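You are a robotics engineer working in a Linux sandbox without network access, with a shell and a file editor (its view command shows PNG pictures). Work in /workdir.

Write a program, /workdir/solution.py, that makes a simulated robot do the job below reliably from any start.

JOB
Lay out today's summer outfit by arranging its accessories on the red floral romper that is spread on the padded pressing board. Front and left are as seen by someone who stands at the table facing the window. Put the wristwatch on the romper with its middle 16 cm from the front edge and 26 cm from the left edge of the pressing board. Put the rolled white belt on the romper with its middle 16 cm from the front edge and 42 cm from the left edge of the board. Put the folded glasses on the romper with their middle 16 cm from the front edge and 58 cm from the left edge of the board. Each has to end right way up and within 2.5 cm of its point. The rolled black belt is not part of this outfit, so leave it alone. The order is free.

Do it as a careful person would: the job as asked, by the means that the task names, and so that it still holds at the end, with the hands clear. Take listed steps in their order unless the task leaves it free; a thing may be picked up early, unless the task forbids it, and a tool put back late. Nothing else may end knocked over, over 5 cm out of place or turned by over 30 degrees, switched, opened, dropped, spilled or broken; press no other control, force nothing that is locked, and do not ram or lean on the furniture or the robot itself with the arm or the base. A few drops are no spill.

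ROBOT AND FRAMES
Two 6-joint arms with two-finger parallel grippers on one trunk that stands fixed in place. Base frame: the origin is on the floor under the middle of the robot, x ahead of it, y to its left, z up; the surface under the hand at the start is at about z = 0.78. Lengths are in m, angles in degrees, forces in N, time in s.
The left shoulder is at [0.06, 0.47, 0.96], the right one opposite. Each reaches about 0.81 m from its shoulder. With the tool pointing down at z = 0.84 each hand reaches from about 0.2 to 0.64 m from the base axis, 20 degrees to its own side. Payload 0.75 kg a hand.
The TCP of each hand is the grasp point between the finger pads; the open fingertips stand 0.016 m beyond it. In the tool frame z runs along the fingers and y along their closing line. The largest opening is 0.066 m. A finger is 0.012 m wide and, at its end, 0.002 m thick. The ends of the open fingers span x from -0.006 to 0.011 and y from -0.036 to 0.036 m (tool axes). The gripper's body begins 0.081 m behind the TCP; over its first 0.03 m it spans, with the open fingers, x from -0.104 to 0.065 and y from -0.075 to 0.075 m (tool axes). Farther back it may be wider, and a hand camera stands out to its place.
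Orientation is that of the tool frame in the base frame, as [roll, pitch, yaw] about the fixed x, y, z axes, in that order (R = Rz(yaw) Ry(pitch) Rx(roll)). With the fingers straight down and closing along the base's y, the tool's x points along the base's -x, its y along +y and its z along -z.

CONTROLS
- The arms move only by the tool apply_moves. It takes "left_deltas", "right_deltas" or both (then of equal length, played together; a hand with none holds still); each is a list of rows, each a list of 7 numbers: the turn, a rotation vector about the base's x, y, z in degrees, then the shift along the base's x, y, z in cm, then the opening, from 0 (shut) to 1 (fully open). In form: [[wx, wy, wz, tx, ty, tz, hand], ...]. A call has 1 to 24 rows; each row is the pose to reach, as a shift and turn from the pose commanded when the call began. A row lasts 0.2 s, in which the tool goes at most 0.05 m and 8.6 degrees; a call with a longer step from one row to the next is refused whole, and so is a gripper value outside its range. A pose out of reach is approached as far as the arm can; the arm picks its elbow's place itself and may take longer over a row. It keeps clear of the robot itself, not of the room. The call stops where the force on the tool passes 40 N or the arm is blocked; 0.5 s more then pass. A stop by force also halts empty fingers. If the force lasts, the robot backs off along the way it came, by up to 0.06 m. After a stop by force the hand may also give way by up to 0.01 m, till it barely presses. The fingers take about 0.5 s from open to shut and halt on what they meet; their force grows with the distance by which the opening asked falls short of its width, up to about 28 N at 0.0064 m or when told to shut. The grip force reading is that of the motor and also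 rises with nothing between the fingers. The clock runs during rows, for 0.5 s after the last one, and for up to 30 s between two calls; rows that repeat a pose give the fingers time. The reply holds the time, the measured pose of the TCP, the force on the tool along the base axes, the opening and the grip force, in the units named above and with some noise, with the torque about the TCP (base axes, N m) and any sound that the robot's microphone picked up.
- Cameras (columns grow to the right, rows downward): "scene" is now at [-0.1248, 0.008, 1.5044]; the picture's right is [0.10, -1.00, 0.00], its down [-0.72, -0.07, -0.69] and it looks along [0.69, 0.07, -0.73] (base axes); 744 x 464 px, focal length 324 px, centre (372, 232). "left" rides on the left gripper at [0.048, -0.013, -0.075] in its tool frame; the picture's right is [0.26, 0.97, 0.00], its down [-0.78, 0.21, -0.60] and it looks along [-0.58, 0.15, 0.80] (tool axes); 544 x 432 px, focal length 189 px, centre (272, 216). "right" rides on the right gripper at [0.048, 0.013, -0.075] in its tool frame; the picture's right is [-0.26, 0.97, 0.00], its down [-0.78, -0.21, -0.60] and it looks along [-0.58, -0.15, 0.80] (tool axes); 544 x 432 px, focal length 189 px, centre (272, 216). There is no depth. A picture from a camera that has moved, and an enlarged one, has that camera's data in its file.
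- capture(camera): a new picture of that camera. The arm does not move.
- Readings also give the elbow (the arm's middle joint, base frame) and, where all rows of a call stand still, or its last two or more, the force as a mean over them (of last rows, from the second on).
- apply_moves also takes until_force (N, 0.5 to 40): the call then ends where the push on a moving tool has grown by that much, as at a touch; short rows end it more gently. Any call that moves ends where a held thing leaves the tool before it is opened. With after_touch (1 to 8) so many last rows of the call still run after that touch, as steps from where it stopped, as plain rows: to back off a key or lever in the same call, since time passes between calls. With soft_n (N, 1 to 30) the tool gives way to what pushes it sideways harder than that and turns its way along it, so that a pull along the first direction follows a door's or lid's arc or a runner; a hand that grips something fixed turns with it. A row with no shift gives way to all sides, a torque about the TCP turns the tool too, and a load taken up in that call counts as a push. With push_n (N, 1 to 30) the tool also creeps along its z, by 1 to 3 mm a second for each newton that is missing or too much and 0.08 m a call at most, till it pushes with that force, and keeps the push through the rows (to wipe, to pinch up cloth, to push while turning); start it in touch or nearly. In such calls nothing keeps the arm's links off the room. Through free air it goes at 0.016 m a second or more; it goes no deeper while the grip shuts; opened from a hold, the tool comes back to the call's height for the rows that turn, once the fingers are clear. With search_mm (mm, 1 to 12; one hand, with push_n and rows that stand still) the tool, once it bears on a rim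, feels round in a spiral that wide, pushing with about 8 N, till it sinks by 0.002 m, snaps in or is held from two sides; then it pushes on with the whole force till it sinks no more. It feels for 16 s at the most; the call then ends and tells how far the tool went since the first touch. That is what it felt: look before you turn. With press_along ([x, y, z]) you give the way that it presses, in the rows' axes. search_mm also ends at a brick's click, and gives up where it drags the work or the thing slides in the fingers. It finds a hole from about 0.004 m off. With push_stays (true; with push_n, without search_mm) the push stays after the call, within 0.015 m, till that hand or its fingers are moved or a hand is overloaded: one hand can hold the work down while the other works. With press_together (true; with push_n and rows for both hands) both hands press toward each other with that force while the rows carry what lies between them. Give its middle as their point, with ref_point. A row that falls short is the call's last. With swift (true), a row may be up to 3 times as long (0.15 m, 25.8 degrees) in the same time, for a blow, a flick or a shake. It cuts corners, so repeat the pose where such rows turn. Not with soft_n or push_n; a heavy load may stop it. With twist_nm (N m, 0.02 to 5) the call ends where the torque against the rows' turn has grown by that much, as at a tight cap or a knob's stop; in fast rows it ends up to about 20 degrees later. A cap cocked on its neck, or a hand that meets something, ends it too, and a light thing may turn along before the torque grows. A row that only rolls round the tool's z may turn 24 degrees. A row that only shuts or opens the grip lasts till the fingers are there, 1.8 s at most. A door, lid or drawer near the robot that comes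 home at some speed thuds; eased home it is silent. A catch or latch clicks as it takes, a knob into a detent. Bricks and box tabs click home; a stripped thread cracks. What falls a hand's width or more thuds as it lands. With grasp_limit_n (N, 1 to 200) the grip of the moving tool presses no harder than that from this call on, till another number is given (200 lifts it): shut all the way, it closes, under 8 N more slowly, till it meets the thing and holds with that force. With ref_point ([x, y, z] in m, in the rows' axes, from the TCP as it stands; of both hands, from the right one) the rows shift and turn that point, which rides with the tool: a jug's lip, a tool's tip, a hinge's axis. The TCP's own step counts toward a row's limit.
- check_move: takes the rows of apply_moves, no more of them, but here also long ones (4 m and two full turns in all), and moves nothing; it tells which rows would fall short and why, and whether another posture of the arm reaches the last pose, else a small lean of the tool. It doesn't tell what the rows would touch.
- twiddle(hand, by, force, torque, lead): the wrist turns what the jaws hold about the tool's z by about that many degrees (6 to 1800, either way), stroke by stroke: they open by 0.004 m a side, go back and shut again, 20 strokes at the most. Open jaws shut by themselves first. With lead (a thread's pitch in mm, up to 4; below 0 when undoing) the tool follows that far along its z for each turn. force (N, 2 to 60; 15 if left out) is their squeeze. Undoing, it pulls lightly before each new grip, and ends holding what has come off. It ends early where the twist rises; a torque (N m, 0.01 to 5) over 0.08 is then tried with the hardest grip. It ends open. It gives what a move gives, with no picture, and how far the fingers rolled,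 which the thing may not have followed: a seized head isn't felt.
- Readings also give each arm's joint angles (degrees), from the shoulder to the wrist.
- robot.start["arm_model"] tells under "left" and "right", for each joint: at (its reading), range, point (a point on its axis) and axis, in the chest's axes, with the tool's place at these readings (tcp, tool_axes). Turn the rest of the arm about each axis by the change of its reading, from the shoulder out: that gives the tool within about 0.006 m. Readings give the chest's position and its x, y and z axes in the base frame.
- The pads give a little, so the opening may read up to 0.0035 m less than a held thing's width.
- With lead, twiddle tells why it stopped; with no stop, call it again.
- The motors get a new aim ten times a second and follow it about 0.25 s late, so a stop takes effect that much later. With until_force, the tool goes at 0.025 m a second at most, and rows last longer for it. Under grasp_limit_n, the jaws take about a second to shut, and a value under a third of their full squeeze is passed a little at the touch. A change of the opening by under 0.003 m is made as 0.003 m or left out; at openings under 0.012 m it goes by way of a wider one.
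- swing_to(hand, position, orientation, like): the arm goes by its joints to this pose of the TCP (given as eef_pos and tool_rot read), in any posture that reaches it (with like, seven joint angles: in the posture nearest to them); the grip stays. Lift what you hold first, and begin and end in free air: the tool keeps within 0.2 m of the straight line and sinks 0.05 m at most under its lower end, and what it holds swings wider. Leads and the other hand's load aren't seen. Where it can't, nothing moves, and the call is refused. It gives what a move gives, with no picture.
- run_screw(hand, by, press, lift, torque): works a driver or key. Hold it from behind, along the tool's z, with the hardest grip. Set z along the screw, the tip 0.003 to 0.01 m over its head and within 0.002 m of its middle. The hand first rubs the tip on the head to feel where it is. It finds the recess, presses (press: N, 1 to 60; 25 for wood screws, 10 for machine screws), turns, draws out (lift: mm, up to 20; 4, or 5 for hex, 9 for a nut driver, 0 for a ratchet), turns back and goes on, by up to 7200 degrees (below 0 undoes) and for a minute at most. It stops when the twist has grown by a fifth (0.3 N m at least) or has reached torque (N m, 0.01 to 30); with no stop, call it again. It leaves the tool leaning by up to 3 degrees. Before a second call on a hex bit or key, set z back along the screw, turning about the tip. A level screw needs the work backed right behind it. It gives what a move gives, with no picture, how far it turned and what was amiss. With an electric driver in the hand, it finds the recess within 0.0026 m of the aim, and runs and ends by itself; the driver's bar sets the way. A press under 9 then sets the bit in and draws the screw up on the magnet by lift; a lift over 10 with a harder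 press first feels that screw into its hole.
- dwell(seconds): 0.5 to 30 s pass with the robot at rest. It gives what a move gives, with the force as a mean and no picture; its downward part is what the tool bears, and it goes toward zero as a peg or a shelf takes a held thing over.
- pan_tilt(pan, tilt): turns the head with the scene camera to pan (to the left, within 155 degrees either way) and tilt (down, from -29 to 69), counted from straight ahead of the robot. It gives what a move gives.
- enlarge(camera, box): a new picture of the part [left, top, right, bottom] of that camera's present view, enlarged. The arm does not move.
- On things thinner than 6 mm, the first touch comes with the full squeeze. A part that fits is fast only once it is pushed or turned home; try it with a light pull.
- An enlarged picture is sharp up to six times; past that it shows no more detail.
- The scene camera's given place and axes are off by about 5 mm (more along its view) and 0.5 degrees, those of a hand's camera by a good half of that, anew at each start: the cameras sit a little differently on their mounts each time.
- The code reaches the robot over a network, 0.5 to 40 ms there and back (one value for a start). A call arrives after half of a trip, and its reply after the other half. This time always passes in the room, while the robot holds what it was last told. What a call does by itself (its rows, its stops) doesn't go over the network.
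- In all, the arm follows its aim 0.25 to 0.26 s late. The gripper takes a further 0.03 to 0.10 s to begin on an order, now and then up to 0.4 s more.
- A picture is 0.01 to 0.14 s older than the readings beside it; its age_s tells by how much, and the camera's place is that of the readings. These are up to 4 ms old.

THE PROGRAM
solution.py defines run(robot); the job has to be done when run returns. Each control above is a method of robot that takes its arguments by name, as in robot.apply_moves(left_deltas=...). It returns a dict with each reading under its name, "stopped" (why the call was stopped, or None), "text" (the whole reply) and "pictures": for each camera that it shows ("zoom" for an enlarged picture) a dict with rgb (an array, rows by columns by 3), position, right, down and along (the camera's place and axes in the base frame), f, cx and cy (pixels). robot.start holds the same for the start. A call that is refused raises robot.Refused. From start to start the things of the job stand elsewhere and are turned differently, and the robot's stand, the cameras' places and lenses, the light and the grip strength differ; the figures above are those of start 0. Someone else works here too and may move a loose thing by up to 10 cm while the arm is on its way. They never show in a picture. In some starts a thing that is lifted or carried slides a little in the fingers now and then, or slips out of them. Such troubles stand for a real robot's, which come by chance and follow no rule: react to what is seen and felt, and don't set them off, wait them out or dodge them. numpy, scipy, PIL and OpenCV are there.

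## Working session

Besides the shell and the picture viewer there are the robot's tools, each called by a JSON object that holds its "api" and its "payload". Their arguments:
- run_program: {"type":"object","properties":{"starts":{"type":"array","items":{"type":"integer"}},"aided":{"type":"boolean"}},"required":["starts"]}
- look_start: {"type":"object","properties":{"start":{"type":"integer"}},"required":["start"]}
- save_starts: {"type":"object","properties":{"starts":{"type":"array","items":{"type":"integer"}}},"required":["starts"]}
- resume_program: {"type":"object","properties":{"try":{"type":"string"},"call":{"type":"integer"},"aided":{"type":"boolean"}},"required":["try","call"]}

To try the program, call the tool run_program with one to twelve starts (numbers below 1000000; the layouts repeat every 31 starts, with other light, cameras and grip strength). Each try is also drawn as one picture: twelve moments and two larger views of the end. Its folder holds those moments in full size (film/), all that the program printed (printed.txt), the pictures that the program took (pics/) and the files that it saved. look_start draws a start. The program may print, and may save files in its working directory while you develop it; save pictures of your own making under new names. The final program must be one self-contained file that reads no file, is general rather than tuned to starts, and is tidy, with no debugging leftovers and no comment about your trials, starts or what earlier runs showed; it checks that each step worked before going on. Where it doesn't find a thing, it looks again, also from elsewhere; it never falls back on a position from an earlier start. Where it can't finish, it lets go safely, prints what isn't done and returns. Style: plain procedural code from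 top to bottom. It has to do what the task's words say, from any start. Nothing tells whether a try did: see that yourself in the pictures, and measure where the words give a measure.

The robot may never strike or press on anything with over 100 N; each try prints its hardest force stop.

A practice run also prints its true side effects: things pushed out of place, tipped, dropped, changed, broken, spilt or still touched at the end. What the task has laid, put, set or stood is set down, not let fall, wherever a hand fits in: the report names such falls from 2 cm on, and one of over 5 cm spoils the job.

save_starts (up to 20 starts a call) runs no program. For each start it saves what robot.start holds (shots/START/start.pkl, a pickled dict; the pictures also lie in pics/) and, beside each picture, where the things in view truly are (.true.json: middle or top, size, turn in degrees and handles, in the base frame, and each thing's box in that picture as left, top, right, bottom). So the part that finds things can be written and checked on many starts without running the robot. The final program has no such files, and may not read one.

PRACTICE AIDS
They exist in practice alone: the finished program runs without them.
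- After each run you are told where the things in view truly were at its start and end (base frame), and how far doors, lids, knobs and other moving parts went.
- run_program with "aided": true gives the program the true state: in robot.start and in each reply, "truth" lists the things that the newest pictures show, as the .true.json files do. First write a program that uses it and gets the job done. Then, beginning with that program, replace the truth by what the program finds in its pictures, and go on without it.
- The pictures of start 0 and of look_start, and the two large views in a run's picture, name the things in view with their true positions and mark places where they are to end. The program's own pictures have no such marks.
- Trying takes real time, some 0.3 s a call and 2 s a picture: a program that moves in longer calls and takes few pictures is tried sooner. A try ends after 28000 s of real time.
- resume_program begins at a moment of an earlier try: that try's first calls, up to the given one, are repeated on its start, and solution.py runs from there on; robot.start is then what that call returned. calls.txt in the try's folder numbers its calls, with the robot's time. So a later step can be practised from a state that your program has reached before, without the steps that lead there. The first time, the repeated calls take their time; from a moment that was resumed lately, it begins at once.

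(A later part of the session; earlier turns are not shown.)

{"api": "run_program", "payload": {"starts": [0], "aided": true}}

```text
start 0: the program ran to its end; ended at 2 s after 13 calls; force stops 0; side effects: none; picture: runs/003_start0/film.png
truly, at the start (base frame, m): white belt middle [0.361, -0.18, 0.799], turned 0.0 degrees; red floral romper middle [0.765, -0.074, 0.793], its own corners [[0.477, -0.44, 0.793], [1.052, -0.439, 0.793], [1.005, 0.283, 0.793], [0.526, 0.283, 0.793]], 100% lying open; folded glasses middle [0.313, -0.315, 0.801], turned 0.0 degrees; wristwatch middle [0.355, 0.116, 0.785], turned 90.0 degrees; rolled belt middle [0.35, -0.4, 0.799], turned 0.0 degrees
truly, at the end (base frame, m): white belt middle [0.361, -0.18, 0.799], turned 0.0 degrees; red floral romper middle [0.765, -0.074, 0.793], its own corners [[0.477, -0.44, 0.793], [1.052, -0.439, 0.793], [1.005, 0.283, 0.793], [0.526, 0.283, 0.793]], 100% lying open; folded glasses middle [0.313, -0.315, 0.801], turned 0.0 degrees; wristwatch middle [0.355, 0.116, 0.785], turned 90.0 degrees; rolled belt middle [0.35, -0.4, 0.799], turned 0.0 degrees; padded pressing board middle [0.765, -0.07, 0.786], turned 0.0 degrees
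0.038], 'yaw': 0.0, 'tilt': 1, 'foot_top_z': [0.779, 0.818]}], 'pictures': {}}
40 {'stopped': None, 'text': 'every row is in reach', 'every row is in reach': '', 'truth': [{'name': 'white belt', 'centre': [0.361, -0.18, 0.799], 'size': [0.124, 0.086, 0.038], 'yaw': 0.0, 'tilt': 1, 'foot_top_z': [0.779, 0.818]}, {'name': 'red floral romper', 'centre': [0.765, -0.074, 0.793], 'corners': [[1.005, 0.283, 0.793], [0.526, 0.283, 0.793], [0.477, -0.44, 0.793], [1.052, -0.439, 0.793]], 'top_z': 0.796, 'own_corners': [[0.477, -0.44, 0.793], [1.052, -0.439, 0.793], [1.005, 0.283, 0.793], [0.526, 0.283, 0.793]], 'lies_open': 1.0}, {'name': 'folded glasses', 'centre': [0.313, -0.315, 0.801], 'size': [0.138, 0.05, 0.041], 'yaw': 0.0, 'tilt': 0, 'foot_top_z': [0.78, 0.821]}, {'name': 'wristwatch', 'centre': [0.355, 0.116, 0.785], 'size': [0.235, 0.04, 0.01], 'yaw': 90.0, 'tilt': 1, 'foot_top_z': [0.779, 0.791]}, {'name': 'rolled belt', 'centre': [0.35, -0.4, 0.799], 'size': [0.124, 0.086, 0.038], 'yaw': 0.0, 'tilt': 1, 'foot_top_z': [0.779, 0.818]}], 'pictures': {}}
time: 2.1
left_eef_pos: [0.3423, 0.0903, 0.907]
left_tool_rot: [-179.9, 0.1, -180.0]
left_ft_force: [0.1, -1.9, 6.0]
left_moment: [0.28, 0.13, 0.0]
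left_opening: 0.0661
left_grasp_force: 0.2
left_joint angles: [53.4, 26.7, 0.0, 81.7, 0.0, 71.5, 53.3]
left_elbow: [0.1718, 0.3188, 1.2011]
right_eef_pos: [0.3586, -0.2147, 0.8996]
right_tool_rot: [-179.9, 0.2, -179.9]
right_ft_force: [2.6, 2.4, 6.0]
right_moment: [-0.15, 0.3, -0.01]
right_opening: 0.0661
right_grasp_force: 0.1
right_joint angles: [40.6, 13.3, 0.0, 104.3, -0.1, 62.3, 40.5]
right_elbow: [0.156, -0.387, 1.238]
left joints allow a turn about the tool's z of: [220.0, -120.0]
right joints allow a turn about the tool's z of: [130.0, -210.0]
chest position: [-0.0001, -0.0, 0.9601]
chest axes: [[1.0, 0.0, 0.0], [0.0, 1.0, 0.0], [0.0, 0.0, 1.0]]
head pan, tilt: [5.6, 46.5] dict_keys(['stopped', 'text', 'time', 'left_eef_pos', 'left_tool_rot', 'left_ft_force', 'left_moment', 'left_opening', 'left_grasp_force', 'left_joint angles', 'left_elbow', 'right_eef_pos', 'right_tool_rot', 'right_ft_force', 'right_moment', 'right_opening', 'right_grasp_force', 'right_joint angles', 'right_elbow', "left joints allow a turn about the tool's z of", "right joints allow a turn about the tool's z of", 'chest position', 'chest axes', 'head pan, tilt', 'truth', 'pictures']) dict_keys([])
taken dict_keys(['stopped', 'text', 'taken', 'truth', 'pictures']) dict_keys(['right'])
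```

```bash
cd /workdir/runs/003_start0; ls . pics film; cut -c1-420 printed.txt | head -12; cat calls.txt | cut -c1-150; python3 -c "
from PIL import Image
import glob
f=sorted(glob.glob('pics/*zoom*.png'))
ims=[Image.open(x) for x in f]
print([i.size for i in ims])
m=Image.new('RGB',(1500,1060))
for j,i in enumerate(ims[:4]):
    m.paste(i,((j%2)*750,(j//2)*530))
m.save('/workdir/pics/a.png')
"
```

```text
.:
calls.txt
film
film.png
pics
printed.txt
solution.py

film:
00_0s.png
01_0s.png
02_0s.png
03_2s.png
04_2s.png
05_2s.png
06_2s.png
07_2s.png
08_2s.png
09_2s.png
10_2s.png
11_2s.png

pics:
000_left.json
000_left.png
000_right.json
000_right.png
000_scene.json
000_scene.png
001_zoom.json
001_zoom.png
002_zoom.json
002_zoom.png
003_zoom.json
003_zoom.png
004_zoom.json
004_zoom.png
005_zoom.json
005_zoom.png
011_right.json
011_right.png
012_left.json
012_left.png
013_scene.json
013_scene.png
['Refused', 'start']
6.63 times; it has an f, cx and cy of its own {'position': array([-0.1248,  0.008 ,  1.5044]), 'right': array([ 0.0971, -0.9953,  0.    ]), 'down': array([-0.7217, -0.0704, -0.6886]), 'along': array([ 0.6853,  0.0669, -0.7252]), 'f': 2148.5, 'cx': -231.2, 'cy': -145.8, 'age_s': 0.049} (464, 744, 3)
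6.63 times; it has an f, cx and cy of its own {'position': array([-0.1248,  0.008 ,  1.5044]), 'right': array([ 0.0971, -0.9953,  0.    ]), 'down': array([-0.7217, -0.0704, -0.6886]), 'along': array([ 0.6853,  0.0669, -0.7252]), 'f': 2148.5, 'cx': -615.7, 'cy': -285.0, 'age_s': 0.022} (464, 744, 3)
6.63 times; it has an f, cx and cy of its own {'position': array([-0.1248,  0.008 ,  1.5044]), 'right': array([ 0.0971, -0.9953,  0.    ]), 'down': array([-0.7217, -0.0704, -0.6886]), 'along': array([ 0.6853,  0.0669, -0.7252]), 'f': 2148.5, 'cx': 531.1, 'cy': -119.3, 'age_s': 0.039} (464, 744, 3)
0 {'stopped': None, 'text': 'right hand would fall short: row 1 (row 1: the arm is stretched; short by 0.115 m and 11.0 degrees; no clear posture reaches the last pose from here)', 'right hand would fall short': 'row 1 (row 1: the arm is stretched; short by 0.115 m and 11.0 degrees; no clear posture reaches the last pose from here)', 'truth': [{'name': 'white belt', 'centre': [0.361, -0.18, 0.799], 'size': [0.124, 0.
20 {'stopped': None, 'text': 'right hand would fall short: row 1 (row 1: joint 2 at its end (1 is at the shoulder); short by 0.032 m and 3.0 degrees; no clear posture reaches the last pose from here; it does with the tool turned by [17.0, -25.0, 0.0] degrees about the base axes)', 'right hand would fall short': 'row 1 (row 1: joint 2 at its end (1 is at the shoulder); short by 0.032 m and 3.0 degrees; no clear postur
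30 {'stopped': None, 'text': 'every row is in reach', 'every row is in reach': '', 'truth': [{'name': 'white belt', 'centre': [0.361, -0.18, 0.799], 'size': [0.124, 0.086, 0.038], 'yaw': 0.0, 'tilt': 1, 'foot_top_z': [0.779, 0.818]}, {'name': 'red floral romper', 'centre': [0.765, -0.074, 0.793], 'corners': [[1.005, 0.283, 0.793], [0.526, 0.283, 0.793], [0.477, -0.44, 0.793], [1.052, -0.439, 0.793]], 'top_z': 0.796, 
40 {'stopped': None, 'text': 'every row is in reach', 'every row is in reach': '', 'truth': [{'name': 'white belt', 'centre': [0.361, -0.18, 0.799], 'size': [0.124, 0.086, 0.038], 'yaw': 0.0, 'tilt': 1, 'foot_top_z': [0.779, 0.818]}, {'name': 'red floral romper', 'centre': [0.765, -0.074, 0.793], 'corners': [[1.005, 0.283, 0.793], [0.526, 0.283, 0.793], [0.477, -0.44, 0.793], [1.052, -0.439, 0.793]], 'top_z': 0.796, 
time: 2.1
left_eef_pos: [0.3423, 0.0903, 0.907]
left_tool_rot: [-179.9, 0.1, -180.0]
left_ft_force: [0.1, -1.9, 6.0]
1 0.1 s enlarge
2 0.1 s enlarge
3 0.1 s enlarge
4 0.2 s enlarge
5 0.2 s enlarge
6 0.3 s check_move
7 0.3 s check_move
8 0.3 s check_move
9 0.4 s check_move
10 2.1 s apply_moves
11 2.1 s capture
12 2.2 s capture
13 2.2 s capture
[(744, 464), (744, 464), (744, 464), (744, 464), (744, 464)]
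```

View /workdir/pics/a.png

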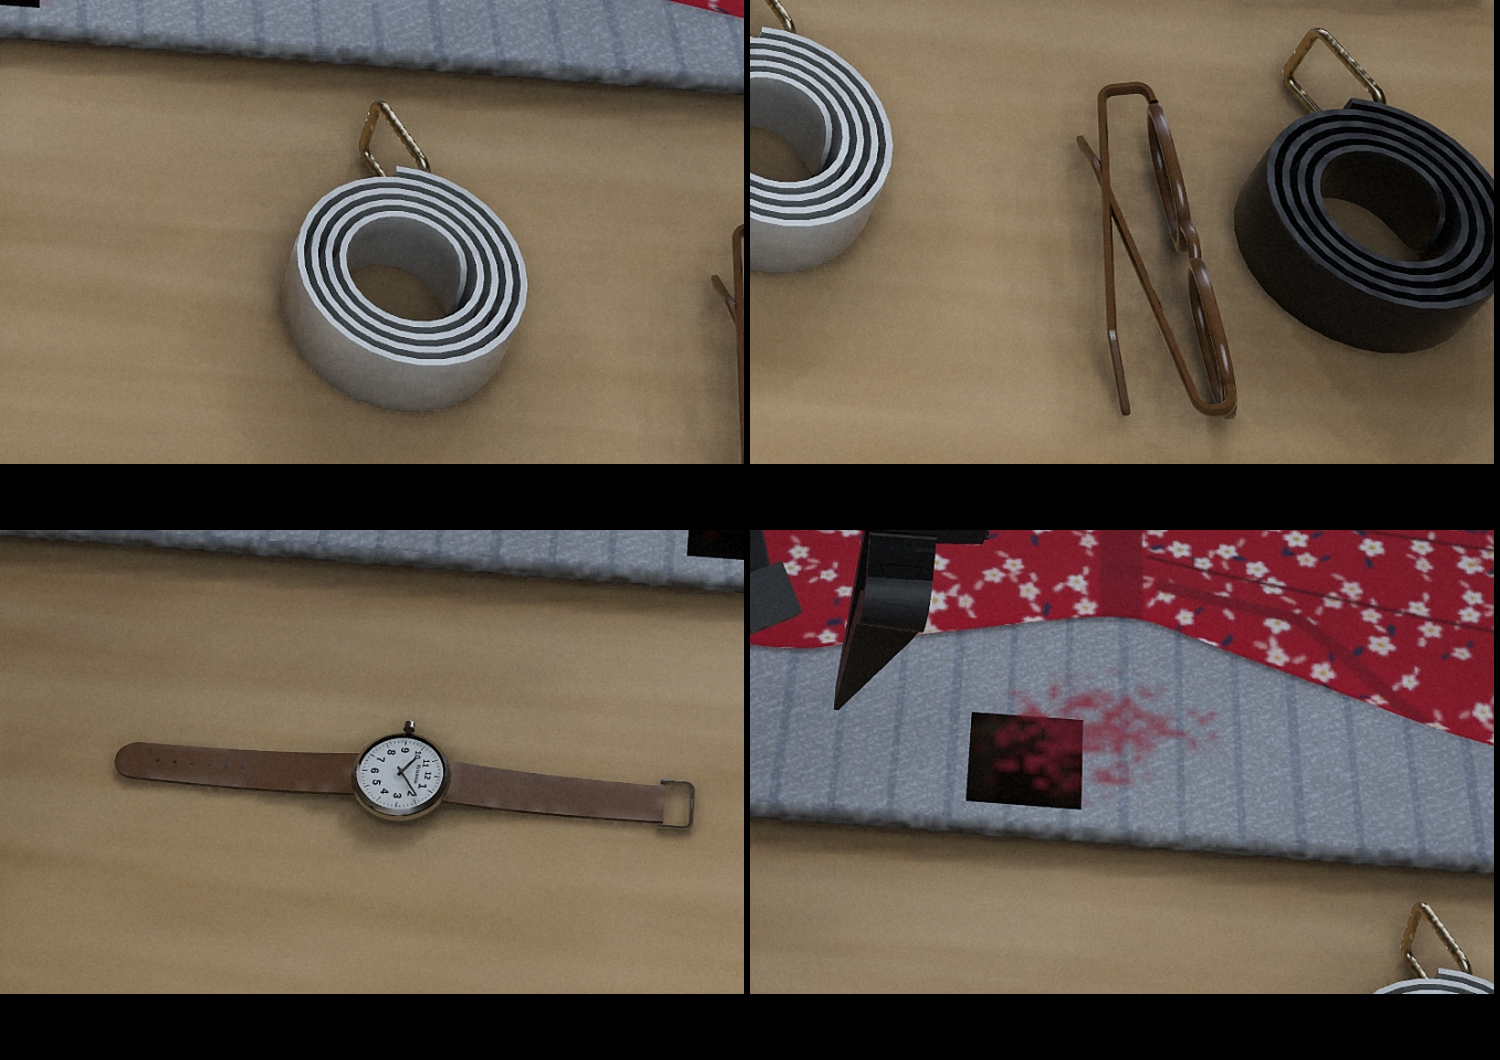

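```bash
cd /workdir/runs/003_start0; python3 -c "
from PIL import Image
m=Image.new('RGB',(1290,900))
m.paste(Image.open('pics/005_zoom.png'),(0,0))
m.paste(Image.open('pics/013_scene.png'),(0,440))
m.paste(Image.open('pics/011_right.png'),(746,0))
m.paste(Image.open('pics/012_left.png'),(746,440))
m.save('/workdir/pics/a.png')
"
```

```text
(no output)
```

View /workdir/pics/a.png

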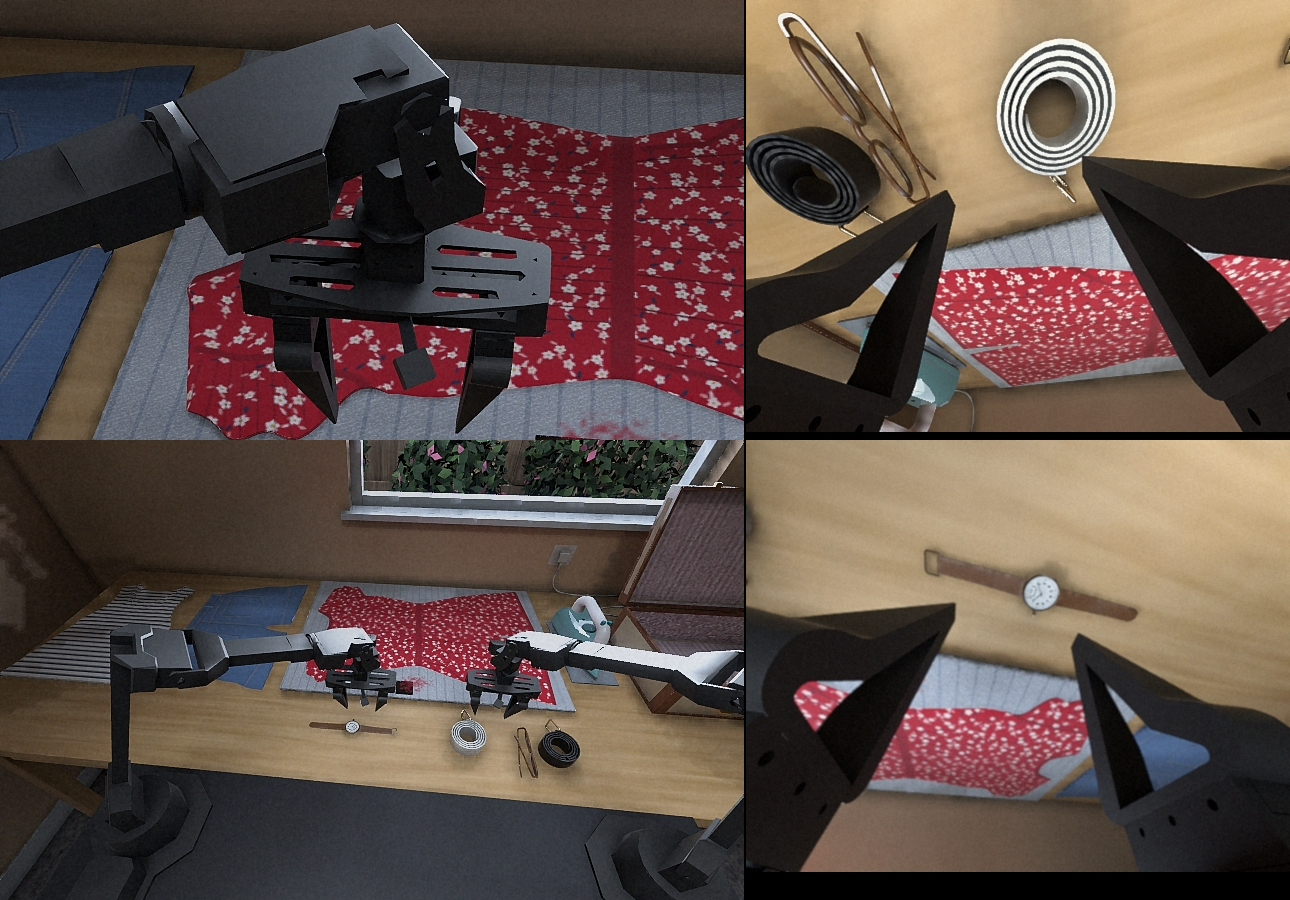

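View /workdir/runs/003_start0/film/11_2s.png

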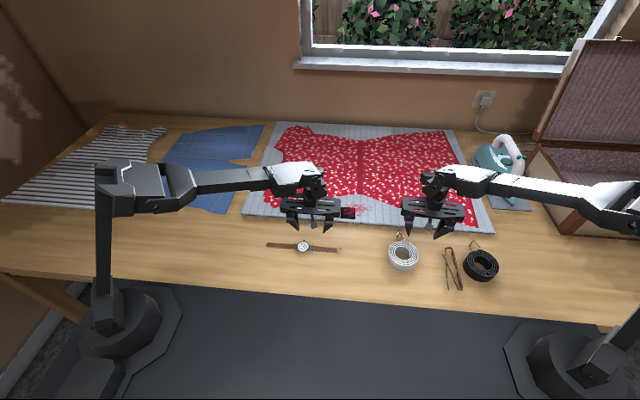

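```bash
cd /workdir; cat > geo.py <<'E'
import json,numpy as np
def cam(f):
    c=json.load(open(f)); return {k:np.array(v) if isinstance(v,list) else v for k,v in c.items()}
def back(p,u,v,z):
    d=p['along']+p['right']*(u-p['cx'])/p['f']+p['down']*(v-p['cy'])/p['f']
    return p['position']+d*(z-p['position'][2])/d[2]
if __name__=='__main__':
    np.set_printoptions(precision=4,suppress=True)
    c=cam('runs/003_start0/pics/001_zoom.json')
    for n,u,v,z in [('hole c',406,266,.818),('rear',420,364,.818),('front',410,175,.818),('l',298,260,.818),('r',526,275,.818),('buckle top',380,101,.818),('buckle low',362,150,.78),('hl',347,260,.818),('hr',461,270,.818),('board foot',372,66,.78)]: print(n,back(c,u,v,z))
    c=cam('runs/003_start0/pics/003_zoom.json')
    for n,u,v,z in [('dial',401,242,.79),('tip',115,230,.782),('buckle',694,276,.782),('crown',410,191,.786),('l',352,240,.788),('r',451,245,.788),('s1',300,222,.783),('s2',300,262,.783),('board foot',372,35,.78)]: print(n,back(c,u,v,z))
    c=cam('runs/003_start0/pics/002_zoom.json')
    for n,u,v,z in [('far out',352,90,.815),('far in',400,92,.815),('near',470,412,.815),('bridge',440,245,.812),('tip1',376,412,.785),('tip2',330,138,.785),('black c',632,192,.818)]: print(n,back(c,u,v,z))
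E
python3 geo.py; python3 -c "
from PIL import Image
Image.open('runs/003_start0/pics/011_right.png').crop((0,0,400,260)).resize((1200,780),Image.LANCZOS).save('pics/a.png')"
```

```text
hole c [ 0.3363 -0.1856  0.818 ]
rear [ 0.295  -0.1863  0.818 ]
front [ 0.378  -0.1915  0.818 ]
l [ 0.335  -0.1457  0.818 ]
r [ 0.3366 -0.2296  0.818 ]
buckle top [ 0.4129 -0.1834  0.818 ]
buckle low [ 0.4165 -0.1842  0.78  ]
hl [ 0.3368 -0.1639  0.818 ]
hr [ 0.3365 -0.2058  0.818 ]
board foot [ 0.4611 -0.1925  0.78  ]
dial [0.3493 0.106  0.79  ]
tip [0.3491 0.2222 0.782 ]
buckle [ 0.35   -0.0102  0.782 ]
crown [0.3766 0.1063 0.786 ]
l [0.3496 0.1257 0.788 ]
r [0.3511 0.0863 0.788 ]
s1 [0.3594 0.1487 0.783 ]
s2 [0.3407 0.1455 0.783 ]
board foot [0.4609 0.1348 0.78  ]
far out [ 0.367 -0.313  0.815]
far in [ 0.3678 -0.331   0.815 ]
near [ 0.2388 -0.3255  0.815 ]
bridge [ 0.3045 -0.332   0.812 ]
tip1 [ 0.2514 -0.307   0.785 ]
tip2 [ 0.3649 -0.3138  0.785 ]
black c [ 0.3297 -0.4037  0.818 ]
```

View /workdir/pics/a.png

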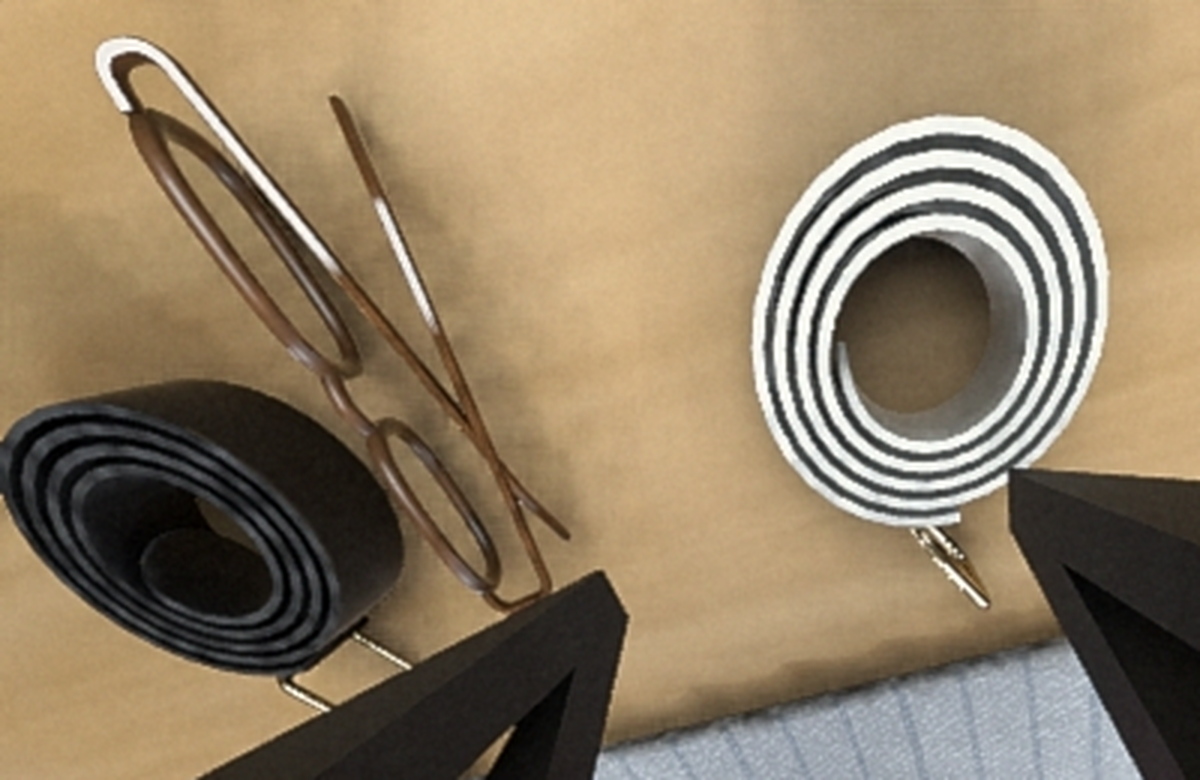

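```bash
cd /workdir; cat > lib_aided.py <<'E'
import numpy as np, pickle
from scipy.spatial.transform import Rotation as Rot
np.set_printoptions(precision=4,suppress=True,linewidth=170)
LOG=[]
R0=Rot.from_matrix(np.diag([-1.,1,-1]))
def ori(az,lean): return Rot.from_euler('z',az,degrees=True)*Rot.from_euler('y',-lean,degrees=True)*R0
S={}
def pose(h):
    r=S['r']; return np.array(r[h+'_eef_pos']),Rot.from_euler('xyz',r[h+'_tool_rot'],degrees=True)
def init(robot):
    S['robot']=robot; S['r']=robot.start
    for h in('left','right'): S[h]=pose(h); S[h+'g']=1.
def send(h,p,R,g=None,step=0.03,hold=0,tag='',**kw):
    p0,r0=S[h]; g=S[h+'g'] if g is None else g
    w=(R*r0.inv()).as_rotvec(degrees=True); d=np.array(p)-p0
    n=int(max(1,np.ceil(max(np.linalg.norm(d)/step,np.linalg.norm(w)/7))))
    n=min(n,24-hold)
    rows=[[*(w*k/n),*(d*100*k/n),g] for k in range(1,n+1)]
    rows+=[rows[-1]]*hold
    r=S['robot'].apply_moves(**{h+'_deltas':[[float(x) for x in q] for q in rows]},**kw)
    S['r']=r; S[h]=(np.array(p),R); S[h+'g']=g
    q,Q=pose(h)
    if r['stopped']: print('STOP',r['stopped']); S[h]=(q,Q)
    print(f"{tag:8s} t={r['time']:.1f} {h[0]} aim",np.array(p),'err',np.round((q-p)*1000,1),np.round((Q*R.inv()).as_rotvec(degrees=True),1),'F',r[h+'_ft_force'],'o',r[h+'_opening'],r[h+'_grasp_force'],[l for l in r['text'].split('\n') if 'sound' in l or 'short' in l])
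    LOG.append(dict(kind='move',tag=tag,h=h,p=np.array(p),R=R.as_matrix(),r={k:v for k,v in r.items() if k!='pictures'}))
    return r
def go(h,p,R,g=None,tol=0.002,n=4,step=0.03,tag=''):
    send(h,p,R,g,step,tag=tag)
    for i in range(n):
        q,Q=pose(h); e=np.array(p)-q
        if np.linalg.norm(e)<tol: break
        send(h,S[h][0]+e,R*Q.inv()*S[h][1],tag=' fix')
def shot(c,tag=''):
    r=S['robot'].capture(camera=c)
    LOG.append(dict(kind='pic',tag=tag,c=c,pic=r['pictures'][c],truth=r.get('truth'),r={k:v for k,v in S['r'].items() if k!='pictures'}))
    return r
def proj(p,P):
    d=np.array(P)-p['position']; z=d@p['along']
    return np.array([p['cx']+p['f']*(d@p['right'])/z,p['cy']+p['f']*(d@p['down'])/z])
def zoom(P,tag='',w=60):
    p=S['robot'].start['pictures']['scene']; c=proj(p,P)
    r=S['robot'].enlarge(camera='scene',box=[int(c[0]-w),int(c[1]-w*.62),int(c[0]+w),int(c[1]+w*.62)])
    LOG.append(dict(kind='pic',tag=tag,c='zoom',pic=r['pictures']['zoom'],truth=r.get('truth'),r={k:v for k,v in S['r'].items() if k!='pictures'}))
def tr(r,name,h=None):
    for t in r['truth']:
        if t['name']==name:
            if h: 
                q,Q=pose(h); print('   TRUE',name,t['centre'],t['yaw'],t['tilt'],t['foot_top_z'],'in tool',Q.inv().apply(np.array(t['centre'])-q),'rel',np.array(t['centre'])-q)
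            return t
E
cat lib_aided.py > solution.py; cat >> solution.py <<'E'
def job(h,name,grasp,az,lean,opening,goal,az2):
    R=ori(az,lean); c=np.array(tr(S['robot'].start,name)['centre'])
    go(h,grasp+[0,0,0.10],ori(az,0),1,tag='view',n=0); shot(h,'view')
    go(h,grasp+[0,0,0.06],R,opening,tag='hover'); shot(h,'hover'); zoom(grasp+[0,0,.03])
    go(h,grasp+[0,0,0.03],R,opening,tag='near',step=0.01); shot(h,'near')
    go(h,grasp,R,opening,tag='down',step=0.01); tr(shot(h,'down'),name,h); zoom(grasp)
    send(h,*S[h],0,hold=4,tag='shut'); tr(shot(h,'shut'),name,h)
    go(h,grasp+[0,0,0.04],R,tag='lift',step=0.01,n=1); tr(shot(h,'lift'),name,h); zoom(grasp+[0,0,.03])
    off=Rot.from_euler('z',az2-az,degrees=True).apply(grasp-c)
    place=np.array([goal[0]+off[0],goal[1]+off[1],grasp[2]+0.016])
    R=ori(az2,lean)
    go(h,place+[0,0,0.024],R,tag='carry',step=0.02); tr(shot(h,'carry'),name,h)
    for k in range(6):
        send(h,S[h][0]-[0,0,0.008],S[h][1],tag='lower',step=0.005)
    tr(shot(h,'lowered'),name,h); zoom(place)
    send(h,*S[h],opening,hold=3,tag='open'); tr(shot(h,'open'),name,h)
    b=-R.apply([0,0,1])
    send(h,place+b*0.07,R,step=0.01,tag='back'); tr(shot(h,'back'),name,h)
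    send(h,[0.35,0.3 if h=='left' else -0.3,0.98],ori(0,0),1,tag='home'); zoom(place)
def run(robot):
    init(robot); s=robot.start
    try:
        c=np.array(tr(s,'white belt')['centre']); az=40; a=np.radians(az)
        side=np.array([-np.sin(a),np.cos(a),0])
        job('right','white belt',np.array([c[0]-0.02,c[1],0.812])+side*0.032,az,35,0.62,[0.62,-0.07],35)
        c=np.array(tr(s,'folded glasses')['centre'])
        job('right','folded glasses',np.array([c[0],c[1]-0.003,0.814]),0,15,0.85,[0.62,-0.23],0)
        c=np.array(tr(s,'wristwatch')['centre'])
        job('left','wristwatch',np.array([c[0]-0.002,c[1]+0.002,0.799]),-90,35,0.85,[0.62,0.09],-50)
    finally:
        pickle.dump(LOG,open('log.pkl','wb'))
E
```

```text
(no output)
```

{"api": "run_program", "payload": {"starts": [9], "aided": true}}

```text
start 9: the program ran to its end; ended at 117 s after 125 calls; force stops 0; side effects: none; picture: runs/004_start9/film.png
truly, at the start (base frame, m): white belt middle [0.302, -0.082, 0.799], turned 0.0 degrees; red floral romper middle [0.765, -0.074, 0.793], its own corners [[0.477, -0.44, 0.793], [1.052, -0.439, 0.793], [1.005, 0.283, 0.793], [0.526, 0.283, 0.793]], 100% lying open; folded glasses middle [0.36, -0.219, 0.801], turned 0.0 degrees; wristwatch middle [0.281, 0.151, 0.785], turned 90.0 degrees; rolled belt middle [0.35, -0.4, 0.799], turned 0.0 degrees
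truly, at the end (base frame, m): white belt middle [0.291, -0.065, 0.799], turned 1.0 degrees; red floral romper middle [0.764, -0.066, 0.793], its own corners [[0.468, -0.414, 0.793], [1.042, -0.438, 0.793], [1.005, 0.285, 0.793], [0.527, 0.284, 0.793]], 100% lying open; folded glasses middle [0.627, -0.214, 0.814], turned -8.0 degrees; wristwatch middle [0.275, 0.198, 0.785], turned 89.0 degrees; rolled belt middle [0.35, -0.4, 0.799], turned 0.0 degrees
truly, parts that move: iron heat dial turns from 0 (shut) to 270 (open) degrees: 0 at the start, 0 to 0 on the way, 0 at the end
, 0.198, 0.785] 89.0 1 [0.779, 0.791] in tool [ 0.0447 -0.0029 -0.016 ] rel [-0.0028  0.0458 -0.0127]
lift     t=96.2 l aim [0.279 0.153 0.839] err [-6.1  5.1 -5.9] [ 0.7  2.4 -0.6] F [-2.4, 0.4, -10.4] o 0.0 23.9 []
 fix     t=97.0 l aim [0.2851 0.1479 0.8449] err [-6.4  4.9 -5.1] [ 0.9  2.8 -0.7] F [0.5, 0.8, -7.5] o 0.0 23.7 []
   TRUE wristwatch [0.275, 0.198, 0.785] 89.0 1 [0.779, 0.791] in tool [ 0.0684 -0.0034  0.0192] rel [-0.0037  0.0452 -0.0548]
carry    t=101.1 l aim [0.6172 0.0902 0.839 ] err [-4.   1.6 -1.7] [-0.5  0.9 -0.9] F [-23.2, 13.0, 1.6] o 0.0 23.7 []
 fix     t=102.0 l aim [0.6212 0.0887 0.8407] err [-1.1  2.3  0.2] [-0.7  0.9 -0.4] F [5.1, -2.7, 4.2] o 0.0 23.7 []
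 fix     t=102.9 l aim [0.6182 0.0879 0.8388] err [-1.3  3.1 -2.9] [-0.4  1.  -0.5] F [1.8, -1.3, 1.2] o 0.0 23.9 []
 fix     t=103.6 l aim [0.6185 0.0872 0.8419] err [-1.8  3.1 -4.6] [-0.2  1.2 -0.6] F [-20.0, 13.7, 0.5] o 0.0 24.3 []
   TRUE wristwatch [0.275, 0.198, 0.785] 89.0 1 [0.779, 0.791] in tool [ 0.2779 -0.1931 -0.1288] rel [-0.3417  0.1077 -0.0523]
lower    t=104.6 l aim [0.6185 0.0872 0.8339] err [-0.7  1.9  2.4] [-0.3  0.9 -0.6] F [-5.2, 4.2, 5.1] o 0.0 24.1 []
lower    t=105.5 l aim [0.6185 0.0872 0.8259] err [-1.   1.7  4.9] [-0.5  0.6 -0.8] F [4.8, -2.8, 5.6] o 0.0 24.0 []
lower    t=106.5 l aim [0.6185 0.0872 0.8179] err [-0.6  1.9  4.1] [-0.5  0.8 -0.6] F [0.1, 0.9, 4.9] o 0.0 24.0 []
lower    t=107.4 l aim [0.6185 0.0872 0.8099] err [-0.9  2.   3.2] [-0.4  0.8 -0.7] F [-2.8, 2.0, 5.4] o 0.0 24.5 []
lower    t=108.4 l aim [0.6185 0.0872 0.8019] err [ 0.6  1.  10.7] [-0.9  0.2 -0.7] F [-7.7, 4.0, 9.2] o 0.0 24.0 []
lower    t=109.3 l aim [0.6185 0.0872 0.7939] err [ 2.8 -0.7 18.5] [-1.4 -0.3 -0.5] F [-3.3, 3.4, 11.6] o 0.0 23.6 []
   TRUE wristwatch [0.275, 0.198, 0.785] 89.0 1 [0.779, 0.791] in tool [ 0.2631 -0.1933 -0.1629] rel [-0.3463  0.1115 -0.0274]
open     t=111.5 l aim [0.6185 0.0872 0.7939] err [ 2.3 -3.6 20. ] [-1.6 -0.6 -0.7] F [-3.5, 1.6, 0.3] o 0.0554 0.0 []
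   TRUE wristwatch [0.275, 0.198, 0.785] 89.0 1 [0.779, 0.791] in tool [ 0.2638 -0.1924 -0.164 ] rel [-0.3458  0.1144 -0.0289]
back     t=114.0 l aim [0.5914 0.121  0.8723] err [ -4.4  -0.8 -21.3] [ 0.4  2.2 -0.6] F [17.2, -11.3, -4.1] o 0.0557 0.1 []
   TRUE wristwatch [0.275, 0.198, 0.785] 89.0 1 [0.779, 0.791] in tool [ 0.2548 -0.1897 -0.0828] rel [-0.312   0.0778 -0.066 ]
home     t=116.9 l aim [0.35 0.3  0.98] err [ 1.  -0.8  0. ] [-0.3  0.1 -0.2] F [12.9, -7.8, 0.4] o 0.0658 0.1 []
```

```bash
cd /workdir/runs/004_start9; ls; cut -c1-170 printed.txt | head -102 | grep -v '^ fix' 
```

```text
calls.txt
film
film.png
log.pkl
pics
printed.txt
solution.py
view     t=2.0 r aim [ 0.2614 -0.0575  0.912 ] err [-0.7 -1.3  6. ] [ 0.7  0.3 -0.6] F [1.9, 2.9, 6.0] o 0.066 0.1 []
hover    t=3.5 r aim [ 0.2614 -0.0575  0.872 ] err [-0.3 -4.  -7.8] [-1.   1.2 -0.5] F [5.7, 15.2, -4.4] o 0.041 0.1 []
near     t=6.6 r aim [ 0.2614 -0.0575  0.842 ] err [-0.4  0.3  8. ] [ 0.8 -0.4  0.3] F [0.2, 3.7, 6.2] o 0.041 0.0 []
down     t=10.2 r aim [ 0.2614 -0.0575  0.812 ] err [ 2.6  7.3 25.2] [ 2.4 -1.4  1. ] F [-3.5, -1.6, 20.8] o 0.041 0.2 []
   TRUE white belt [0.305, -0.077, 0.799] 0.0 1 [0.779, 0.818] in tool [ 0.0131 -0.0478  0.0372] rel [ 0.0406 -0.0273 -0.0381]
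shut     t=15.2 r aim [ 0.25   -0.0879  0.7113] err [ 18.9  37.  124.4] [13.4 -8.   4.3] F [-0.8, -8.2, 28.7] o 0.0 19.9 []
   TRUE white belt [0.296, -0.063, 0.799] -1.0 1 [0.779, 0.818] in tool [ 0.0121 -0.0276  0.0363] rel [ 0.0271 -0.0121 -0.0367]
lift     t=18.8 r aim [ 0.2614 -0.0575  0.852 ] err [ 5.8 20.9 70.4] [ 7.4 -4.8  4. ] F [1.1, 0.0, -6.8] o 0.0 19.5 []
   TRUE white belt [0.291, -0.065, 0.799] 1.0 1 [0.779, 0.818] in tool [ 0.0352 -0.0297  0.0682] rel [ 0.0282 -0.0123 -0.0763]
carry    t=24.0 r aim [ 0.5817 -0.042   0.852 ] err [ 4.7 24.  83.5] [ 8.5 -5.6  4.2] F [-22.5, -17.3, -2.6] o 0.0 19.5 []
   TRUE white belt [0.291, -0.065, 0.799] 1.0 1 [0.779, 0.818] in tool [ 0.2356  0.1476 -0.1019] rel [-0.2907 -0.0226 -0.0514]
lower    t=27.6 r aim [ 0.572  -0.0662  0.7549] err [ 7.8 23.3 87.4] [ 8.9 -6.1  4.2] F [4.5, 3.1, 5.5] o 0.0 19.3 []
lower    t=28.5 r aim [ 0.572  -0.0662  0.7469] err [ 7.4 23.4 88. ] [ 8.9 -6.2  4.2] F [5.5, 4.1, 5.4] o 0.0 19.8 []
lower    t=29.4 r aim [ 0.572  -0.0662  0.7389] err [ 6.9 23.5 85.5] [ 8.7 -5.9  4.3] F [-1.1, -1.0, 5.8] o 0.0 20.0 []
lower    t=30.4 r aim [ 0.572  -0.0662  0.7309] err [ 7.7 23.4 87.8] [ 8.9 -6.1  4.3] F [3.3, 2.3, 5.3] o 0.0 19.6 []
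lower    t=31.4 r aim [ 0.572  -0.0662  0.7229] err [ 6.9 23.8 86.3] [ 8.7 -5.9  4.3] F [-2.3, -2.4, 4.9] o 0.0 19.7 []
lower    t=32.4 r aim [ 0.572  -0.0662  0.7149] err [ 7.  24.7 91.3] [ 9.  -5.8  4.3] F [-13.5, -11.5, 8.5] o 0.0 19.5 []
   TRUE white belt [0.291, -0.065, 0.799] 1.0 1 [0.779, 0.818] in tool [ 0.2092  0.1466 -0.1353] rel [-0.288  -0.0235 -0.0072]
open     t=34.0 r aim [ 0.572  -0.0662  0.7149] err [-1.6 36.4 92.2] [ 9.6 -5.7  5.2] F [-11.7, -2.3, 8.7] o 0.0398 0.1 []
   TRUE white belt [0.291, -0.065, 0.799] 1.0 1 [0.779, 0.818] in tool [ 0.2076  0.1361 -0.1332] rel [-0.2794 -0.0352 -0.0081]
back     t=38.2 r aim [ 0.5488 -0.0651  0.8853] err [ 7.4 27.6 59.9] [ 7.8 -4.4  4.3] F [16.4, 15.4, -3.3] o 0.0406 0.0 []
   TRUE white belt [0.291, -0.065, 0.799] 1.0 1 [0.779, 0.818] in tool [ 0.2678  0.1386 -0.039 ] rel [-0.2652 -0.0275 -0.1462]
home     t=41.1 r aim [ 0.35 -0.3   0.98] err [10.9 28.1 85.9] [ 4.9 -9.8  1.6] F [10.4, 7.7, 2.7] o 0.066 0.0 []
view     t=42.5 r aim [ 0.36  -0.222  0.914] err [ 5.  21.1 86.6] [ 5.  -9.7  1.2] F [-10.5, -10.4, -3.3] o 0.066 0.0 []
hover    t=43.7 r aim [ 0.36  -0.222  0.874] err [ 9.2 24.9 80.6] [ 3.7 -9.   2.2] F [11.9, 11.0, 0.9] o 0.0559 0.0 []
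near     t=48.5 r aim [ 0.36  -0.222  0.844] err [ 4.4 20.9 76.4] [ 3.1 -9.   2.3] F [1.5, 0.9, -5.5] o 0.0559 0.1 []
down     t=52.6 r aim [ 0.36  -0.222  0.814] err [ 3.8 21.6 76.5] [ 3.4 -8.8  2.5] F [3.0, 0.7, -8.4] o 0.0559 0.1 []
   TRUE folded glasses [0.36, -0.219, 0.801] 0.0 0 [0.78, 0.821] in tool [0.0024 0.0027 0.0113] rel [ 0.0006  0.0027 -0.0115]
shut     t=56.4 r aim [ 0.3526 -0.2486  0.7202] err [ 7.3 26.5 92.3] [  5.  -10.6   3. ] F [-1.7, -0.5, 8.3] o 0.0442 32.4 []
   TRUE folded glasses [0.36, -0.222, 0.801] -1.0 1 [0.78, 0.822] in tool [0.0028 0.0001 0.0111] rel [ 0.0001  0.0001 -0.0115]
lift     t=59.8 r aim [ 0.36  -0.222  0.854] err [ 3.1 21.7 75. ] [ 3.5 -9.   2.4] F [0.8, -1.8, -10.3] o 0.0408 32.9 []
   TRUE folded glasses [0.363, -0.217, 0.858] -3.0 13 [0.83, 0.885] in tool [ 0.005  -0.0002  0.0144] rel [-0.0006  0.0002 -0.0152]
carry    t=64.3 r aim [ 0.62  -0.233  0.854] err [ 4.  24.3 84.6] [ 4.8 -9.7  2.3] F [-24.0, -11.5, -5.0] o 0.0408 33.3 []
   TRUE folded glasses [0.623, -0.236, 0.84] -2.0 12 [0.814, 0.866] in tool [ 0.0008 -0.0019  0.0135] rel [ 0.0027 -0.0019 -0.0133]
lower    t=67.2 r aim [ 0.6165 -0.2603  0.7605] err [ 5.8 25.1 88.9] [  5.  -10.2   2.6] F [1.9, 1.5, 4.4] o 0.0408 32.8 []
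lower    t=68.1 r aim [ 0.6165 -0.2603  0.7525] err [ 6.7 25.5 90.2] [  5.1 -10.2   2.7] F [6.5, 3.6, 4.9] o 0.0408 32.6 []
lower    t=69.3 r aim [ 0.6165 -0.2603  0.7445] err [ 6.  25.5 88.4] [  5.1 -10.1   2.8] F [6.5, 3.8, 5.6] o 0.0408 32.7 []
lower    t=70.2 r aim [ 0.6165 -0.2603  0.7365] err [ 8.1 26.4 94.9] [  5.5 -10.9   2.8] F [9.5, 3.7, 9.4] o 0.0408 32.9 []
lower    t=71.7 r aim [ 0.6165 -0.2603  0.7285] err [ 8.7 27.3 98.5] [  5.4 -11.3   3. ] F [-8.5, -2.5, 8.8] o 0.0391 32.5 []
lower    t=72.7 r aim [ 0.6165 -0.2603  0.7205] err [ 10.7  28.7 104.8] [  5.6 -11.9   3. ] F [5.3, 2.5, 14.0] o 0.0389 32.2 []
   TRUE folded glasses [0.63, -0.234, 0.819] -2.0 24 [0.79, 0.848] in tool [-0.0008 -0.0025  0.0068] rel [ 0.0028 -0.0024 -0.0063]
open     t=74.3 r aim [ 0.6165 -0.2603  0.7205] err [ 7.4 26.7 91.3] [  4.9 -10.8   3.2] F [8.8, 4.6, 7.7] o 0.0557 0.1 []
   TRUE folded glasses [0.628, -0.231, 0.814] -6.0 0 [0.794, 0.835] in tool [-0.0046  0.0026 -0.001 ] rel [0.0041 0.0026 0.0022]
back     t=78.5 r aim [ 0.6019 -0.233   0.8976] err [ 7.8 24.4 57.7] [ 3.8 -7.8  2.4] F [-2.7, -2.2, -9.4] o 0.0559 0.0 []
   TRUE folded glasses [0.627, -0.232, 0.814] -6.0 0 [0.794, 0.835] in tool [ 0.0392 -0.033   0.1349] rel [ 0.0173 -0.0234 -0.1413]
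home     t=81.1 r aim [ 0.35 -0.3   0.98] err [11.3 27.6 81.7] [  4.9 -10.    1. ] F [12.6, 7.4, 3.9] o 0.066 0.1 []
view     t=84.3 l aim [0.279 0.153 0.899] err [ 1.   0.2 -4.6] [1.  2.3 0.6] F [10.3, -13.5, -2.4] o 0.066 0.1 []
hover    t=86.2 l aim [0.279 0.153 0.859] err [-0.7 -0.9  5.5] [-0.4  1.2 -0.8] F [4.4, -4.7, 1.7] o 0.0559 0.0 []
near     t=88.9 l aim [0.279 0.153 0.829] err [ 1.  -0.8  9.9] [-0.8  0.4 -0.8] F [0.6, -1.7, 4.8] o 0.0559 0.1 []
down     t=90.9 l aim [0.279 0.153 0.799] err [ 0.3  1.4 10.1] [-0.4  0.9 -0.5] F [-5.2, 2.1, 5.0] o 0.0559 0.1 []
   TRUE wristwatch [0.281, 0.151, 0.785] 90.0 1 [0.779, 0.791] in tool [0.0073 0.0021 0.0118] rel [ 0.0021 -0.0009 -0.0138]
shut     t=94.5 l aim [0.277  0.1526 0.7871] err [ 0.8 -0.4 10.6] [-1.   1.  -0.7] F [1.4, -1.9, 3.0] o 0.0 23.6 []
   TRUE wristwatch [0.275, 0.198, 0.785] 89.0 1 [0.779, 0.791] in tool [ 0.0447 -0.0029 -0.016 ] rel [-0.0028  0.0458 -0.0127]
lift     t=96.2 l aim [0.279 0.153 0.839] err [-6.1  5.1 -5.9] [ 0.7  2.4 -0.6] F [-2.4, 0.4, -10.4] o 0.0 23.9 []
   TRUE wristwatch [0.275, 0.198, 0.785] 89.0 1 [0.779, 0.791] in tool [ 0.0684 -0.0034  0.0192] rel [-0.0037  0.0452 -0.0548]
carry    t=101.1 l aim [0.6172 0.0902 0.839 ] err [-4.   1.6 -1.7] [-0.5  0.9 -0.9] F [-23.2, 13.0, 1.6] o 0.0 23.7 []
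   TRUE wristwatch [0.275, 0.198, 0.785] 89.0 1 [0.779, 0.791] in tool [ 0.2779 -0.1931 -0.1288] rel [-0.3417  0.1077 -0.0523]
lower    t=104.6 l aim [0.6185 0.0872 0.8339] err [-0.7  1.9  2.4] [-0.3  0.9 -0.6] F [-5.2, 4.2, 5.1] o 0.0 24.1 []
lower    t=105.5 l aim [0.6185 0.0872 0.8259] err [-1.   1.7  4.9] [-0.5  0.6 -0.8] F [4.8, -2.8, 5.6] o 0.0 24.0 []
lower    t=106.5 l aim [0.6185 0.0872 0.8179] err [-0.6  1.9  4.1] [-0.5  0.8 -0.6] F [0.1, 0.9, 4.9] o 0.0 24.0 []
lower    t=107.4 l aim [0.6185 0.0872 0.8099] err [-0.9  2.   3.2] [-0.4  0.8 -0.7] F [-2.8, 2.0, 5.4] o 0.0 24.5 []
lower    t=108.4 l aim [0.6185 0.0872 0.8019] err [ 0.6  1.  10.7] [-0.9  0.2 -0.7] F [-7.7, 4.0, 9.2] o 0.0 24.0 []
lower    t=109.3 l aim [0.6185 0.0872 0.7939] err [ 2.8 -0.7 18.5] [-1.4 -0.3 -0.5] F [-3.3, 3.4, 11.6] o 0.0 23.6 []
   TRUE wristwatch [0.275, 0.198, 0.785] 89.0 1 [0.779, 0.791] in tool [ 0.2631 -0.1933 -0.1629] rel [-0.3463  0.1115 -0.0274]
open     t=111.5 l aim [0.6185 0.0872 0.7939] err [ 2.3 -3.6 20. ] [-1.6 -0.6 -0.7] F [-3.5, 1.6, 0.3] o 0.0554 0.0 []
   TRUE wristwatch [0.275, 0.198, 0.785] 89.0 1 [0.779, 0.791] in tool [ 0.2638 -0.1924 -0.164 ] rel [-0.3458  0.1144 -0.0289]
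back     t=114.0 l aim [0.5914 0.121  0.8723] err [ -4.4  -0.8 -21.3] [ 0.4  2.2 -0.6] F [17.2, -11.3, -4.1] o 0.0557 0.1 []
   TRUE wristwatch [0.275, 0.198, 0.785] 89.0 1 [0.779, 0.791] in tool [ 0.2548 -0.1897 -0.0828] rel [-0.312   0.0778 -0.066 ]
home     t=116.9 l aim [0.35 0.3  0.98] err [ 1.  -0.8  0. ] [-0.3  0.1 -0.2] F [12.9, -7.8, 0.4] o 0.0658 0.1 []
```

```bash
cd /workdir; cat > sheet.py <<'E'
import sys,pickle
from PIL import Image,ImageDraw
L=[e for e in pickle.load(open(sys.argv[1]+'/log.pkl','rb')) if e['kind']=='pic']
if len(sys.argv)==2:
    print([(i,e['c'],e['tag']) for i,e in enumerate(L)]); sys.exit()
idx=[int(a) for a in sys.argv[2].split(',')]
W,H=(520,380) if len(sys.argv)<4 else (int(sys.argv[3]),int(int(sys.argv[3])*.7))
nc=3 if W<600 else 2
m=Image.new('RGB',(W*min(nc,len(idx)),H*((len(idx)+nc-1)//nc)))
for j,i in enumerate(idx):
    im=Image.fromarray(L[i]['pic']['rgb']); im.thumbnail((W,H)); ImageDraw.Draw(im).text((3,3),f"{i} {L[i]['tag']}",fill=(0,255,0))
    m.paste(im,((j%nc)*W,(j//nc)*H))
m.save('pics/a.png')
E
python3 sheet.py runs/004_start9; python3 sheet.py runs/004_start9 1,4,5,29,32,33
```

```text
[(0, 'right', 'view'), (1, 'right', 'hover'), (2, 'zoom', ''), (3, 'right', 'near'), (4, 'right', 'down'), (5, 'zoom', ''), (6, 'right', 'shut'), (7, 'right', 'lift'), (8, 'zoom', ''), (9, 'right', 'carry'), (10, 'right', 'lowered'), (11, 'zoom', ''), (12, 'right', 'open'), (13, 'right', 'back'), (14, 'zoom', ''), (15, 'right', 'view'), (16, 'right', 'hover'), (17, 'zoom', ''), (18, 'right', 'near'), (19, 'right', 'down'), (20, 'zoom', ''), (21, 'right', 'shut'), (22, 'right', 'lift'), (23, 'zoom', ''), (24, 'right', 'carry'), (25, 'right', 'lowered'), (26, 'zoom', ''), (27, 'right', 'open'), (28, 'right', 'back'), (29, 'zoom', ''),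 (30, 'left', 'view'), (31, 'left', 'hover'), (32, 'zoom', ''), (33, 'left', 'near'), (34, 'left', 'down'), (35, 'zoom', ''), (36, 'left', 'shut'), (37, 'left', 'lift'), (38, 'zoom', ''), (39, 'left', 'carry'), (40, 'left', 'lowered'), (41, 'zoom', ''), (42, 'left', 'open'), (43, 'left', 'back'), (44, 'zoom', '')]
```

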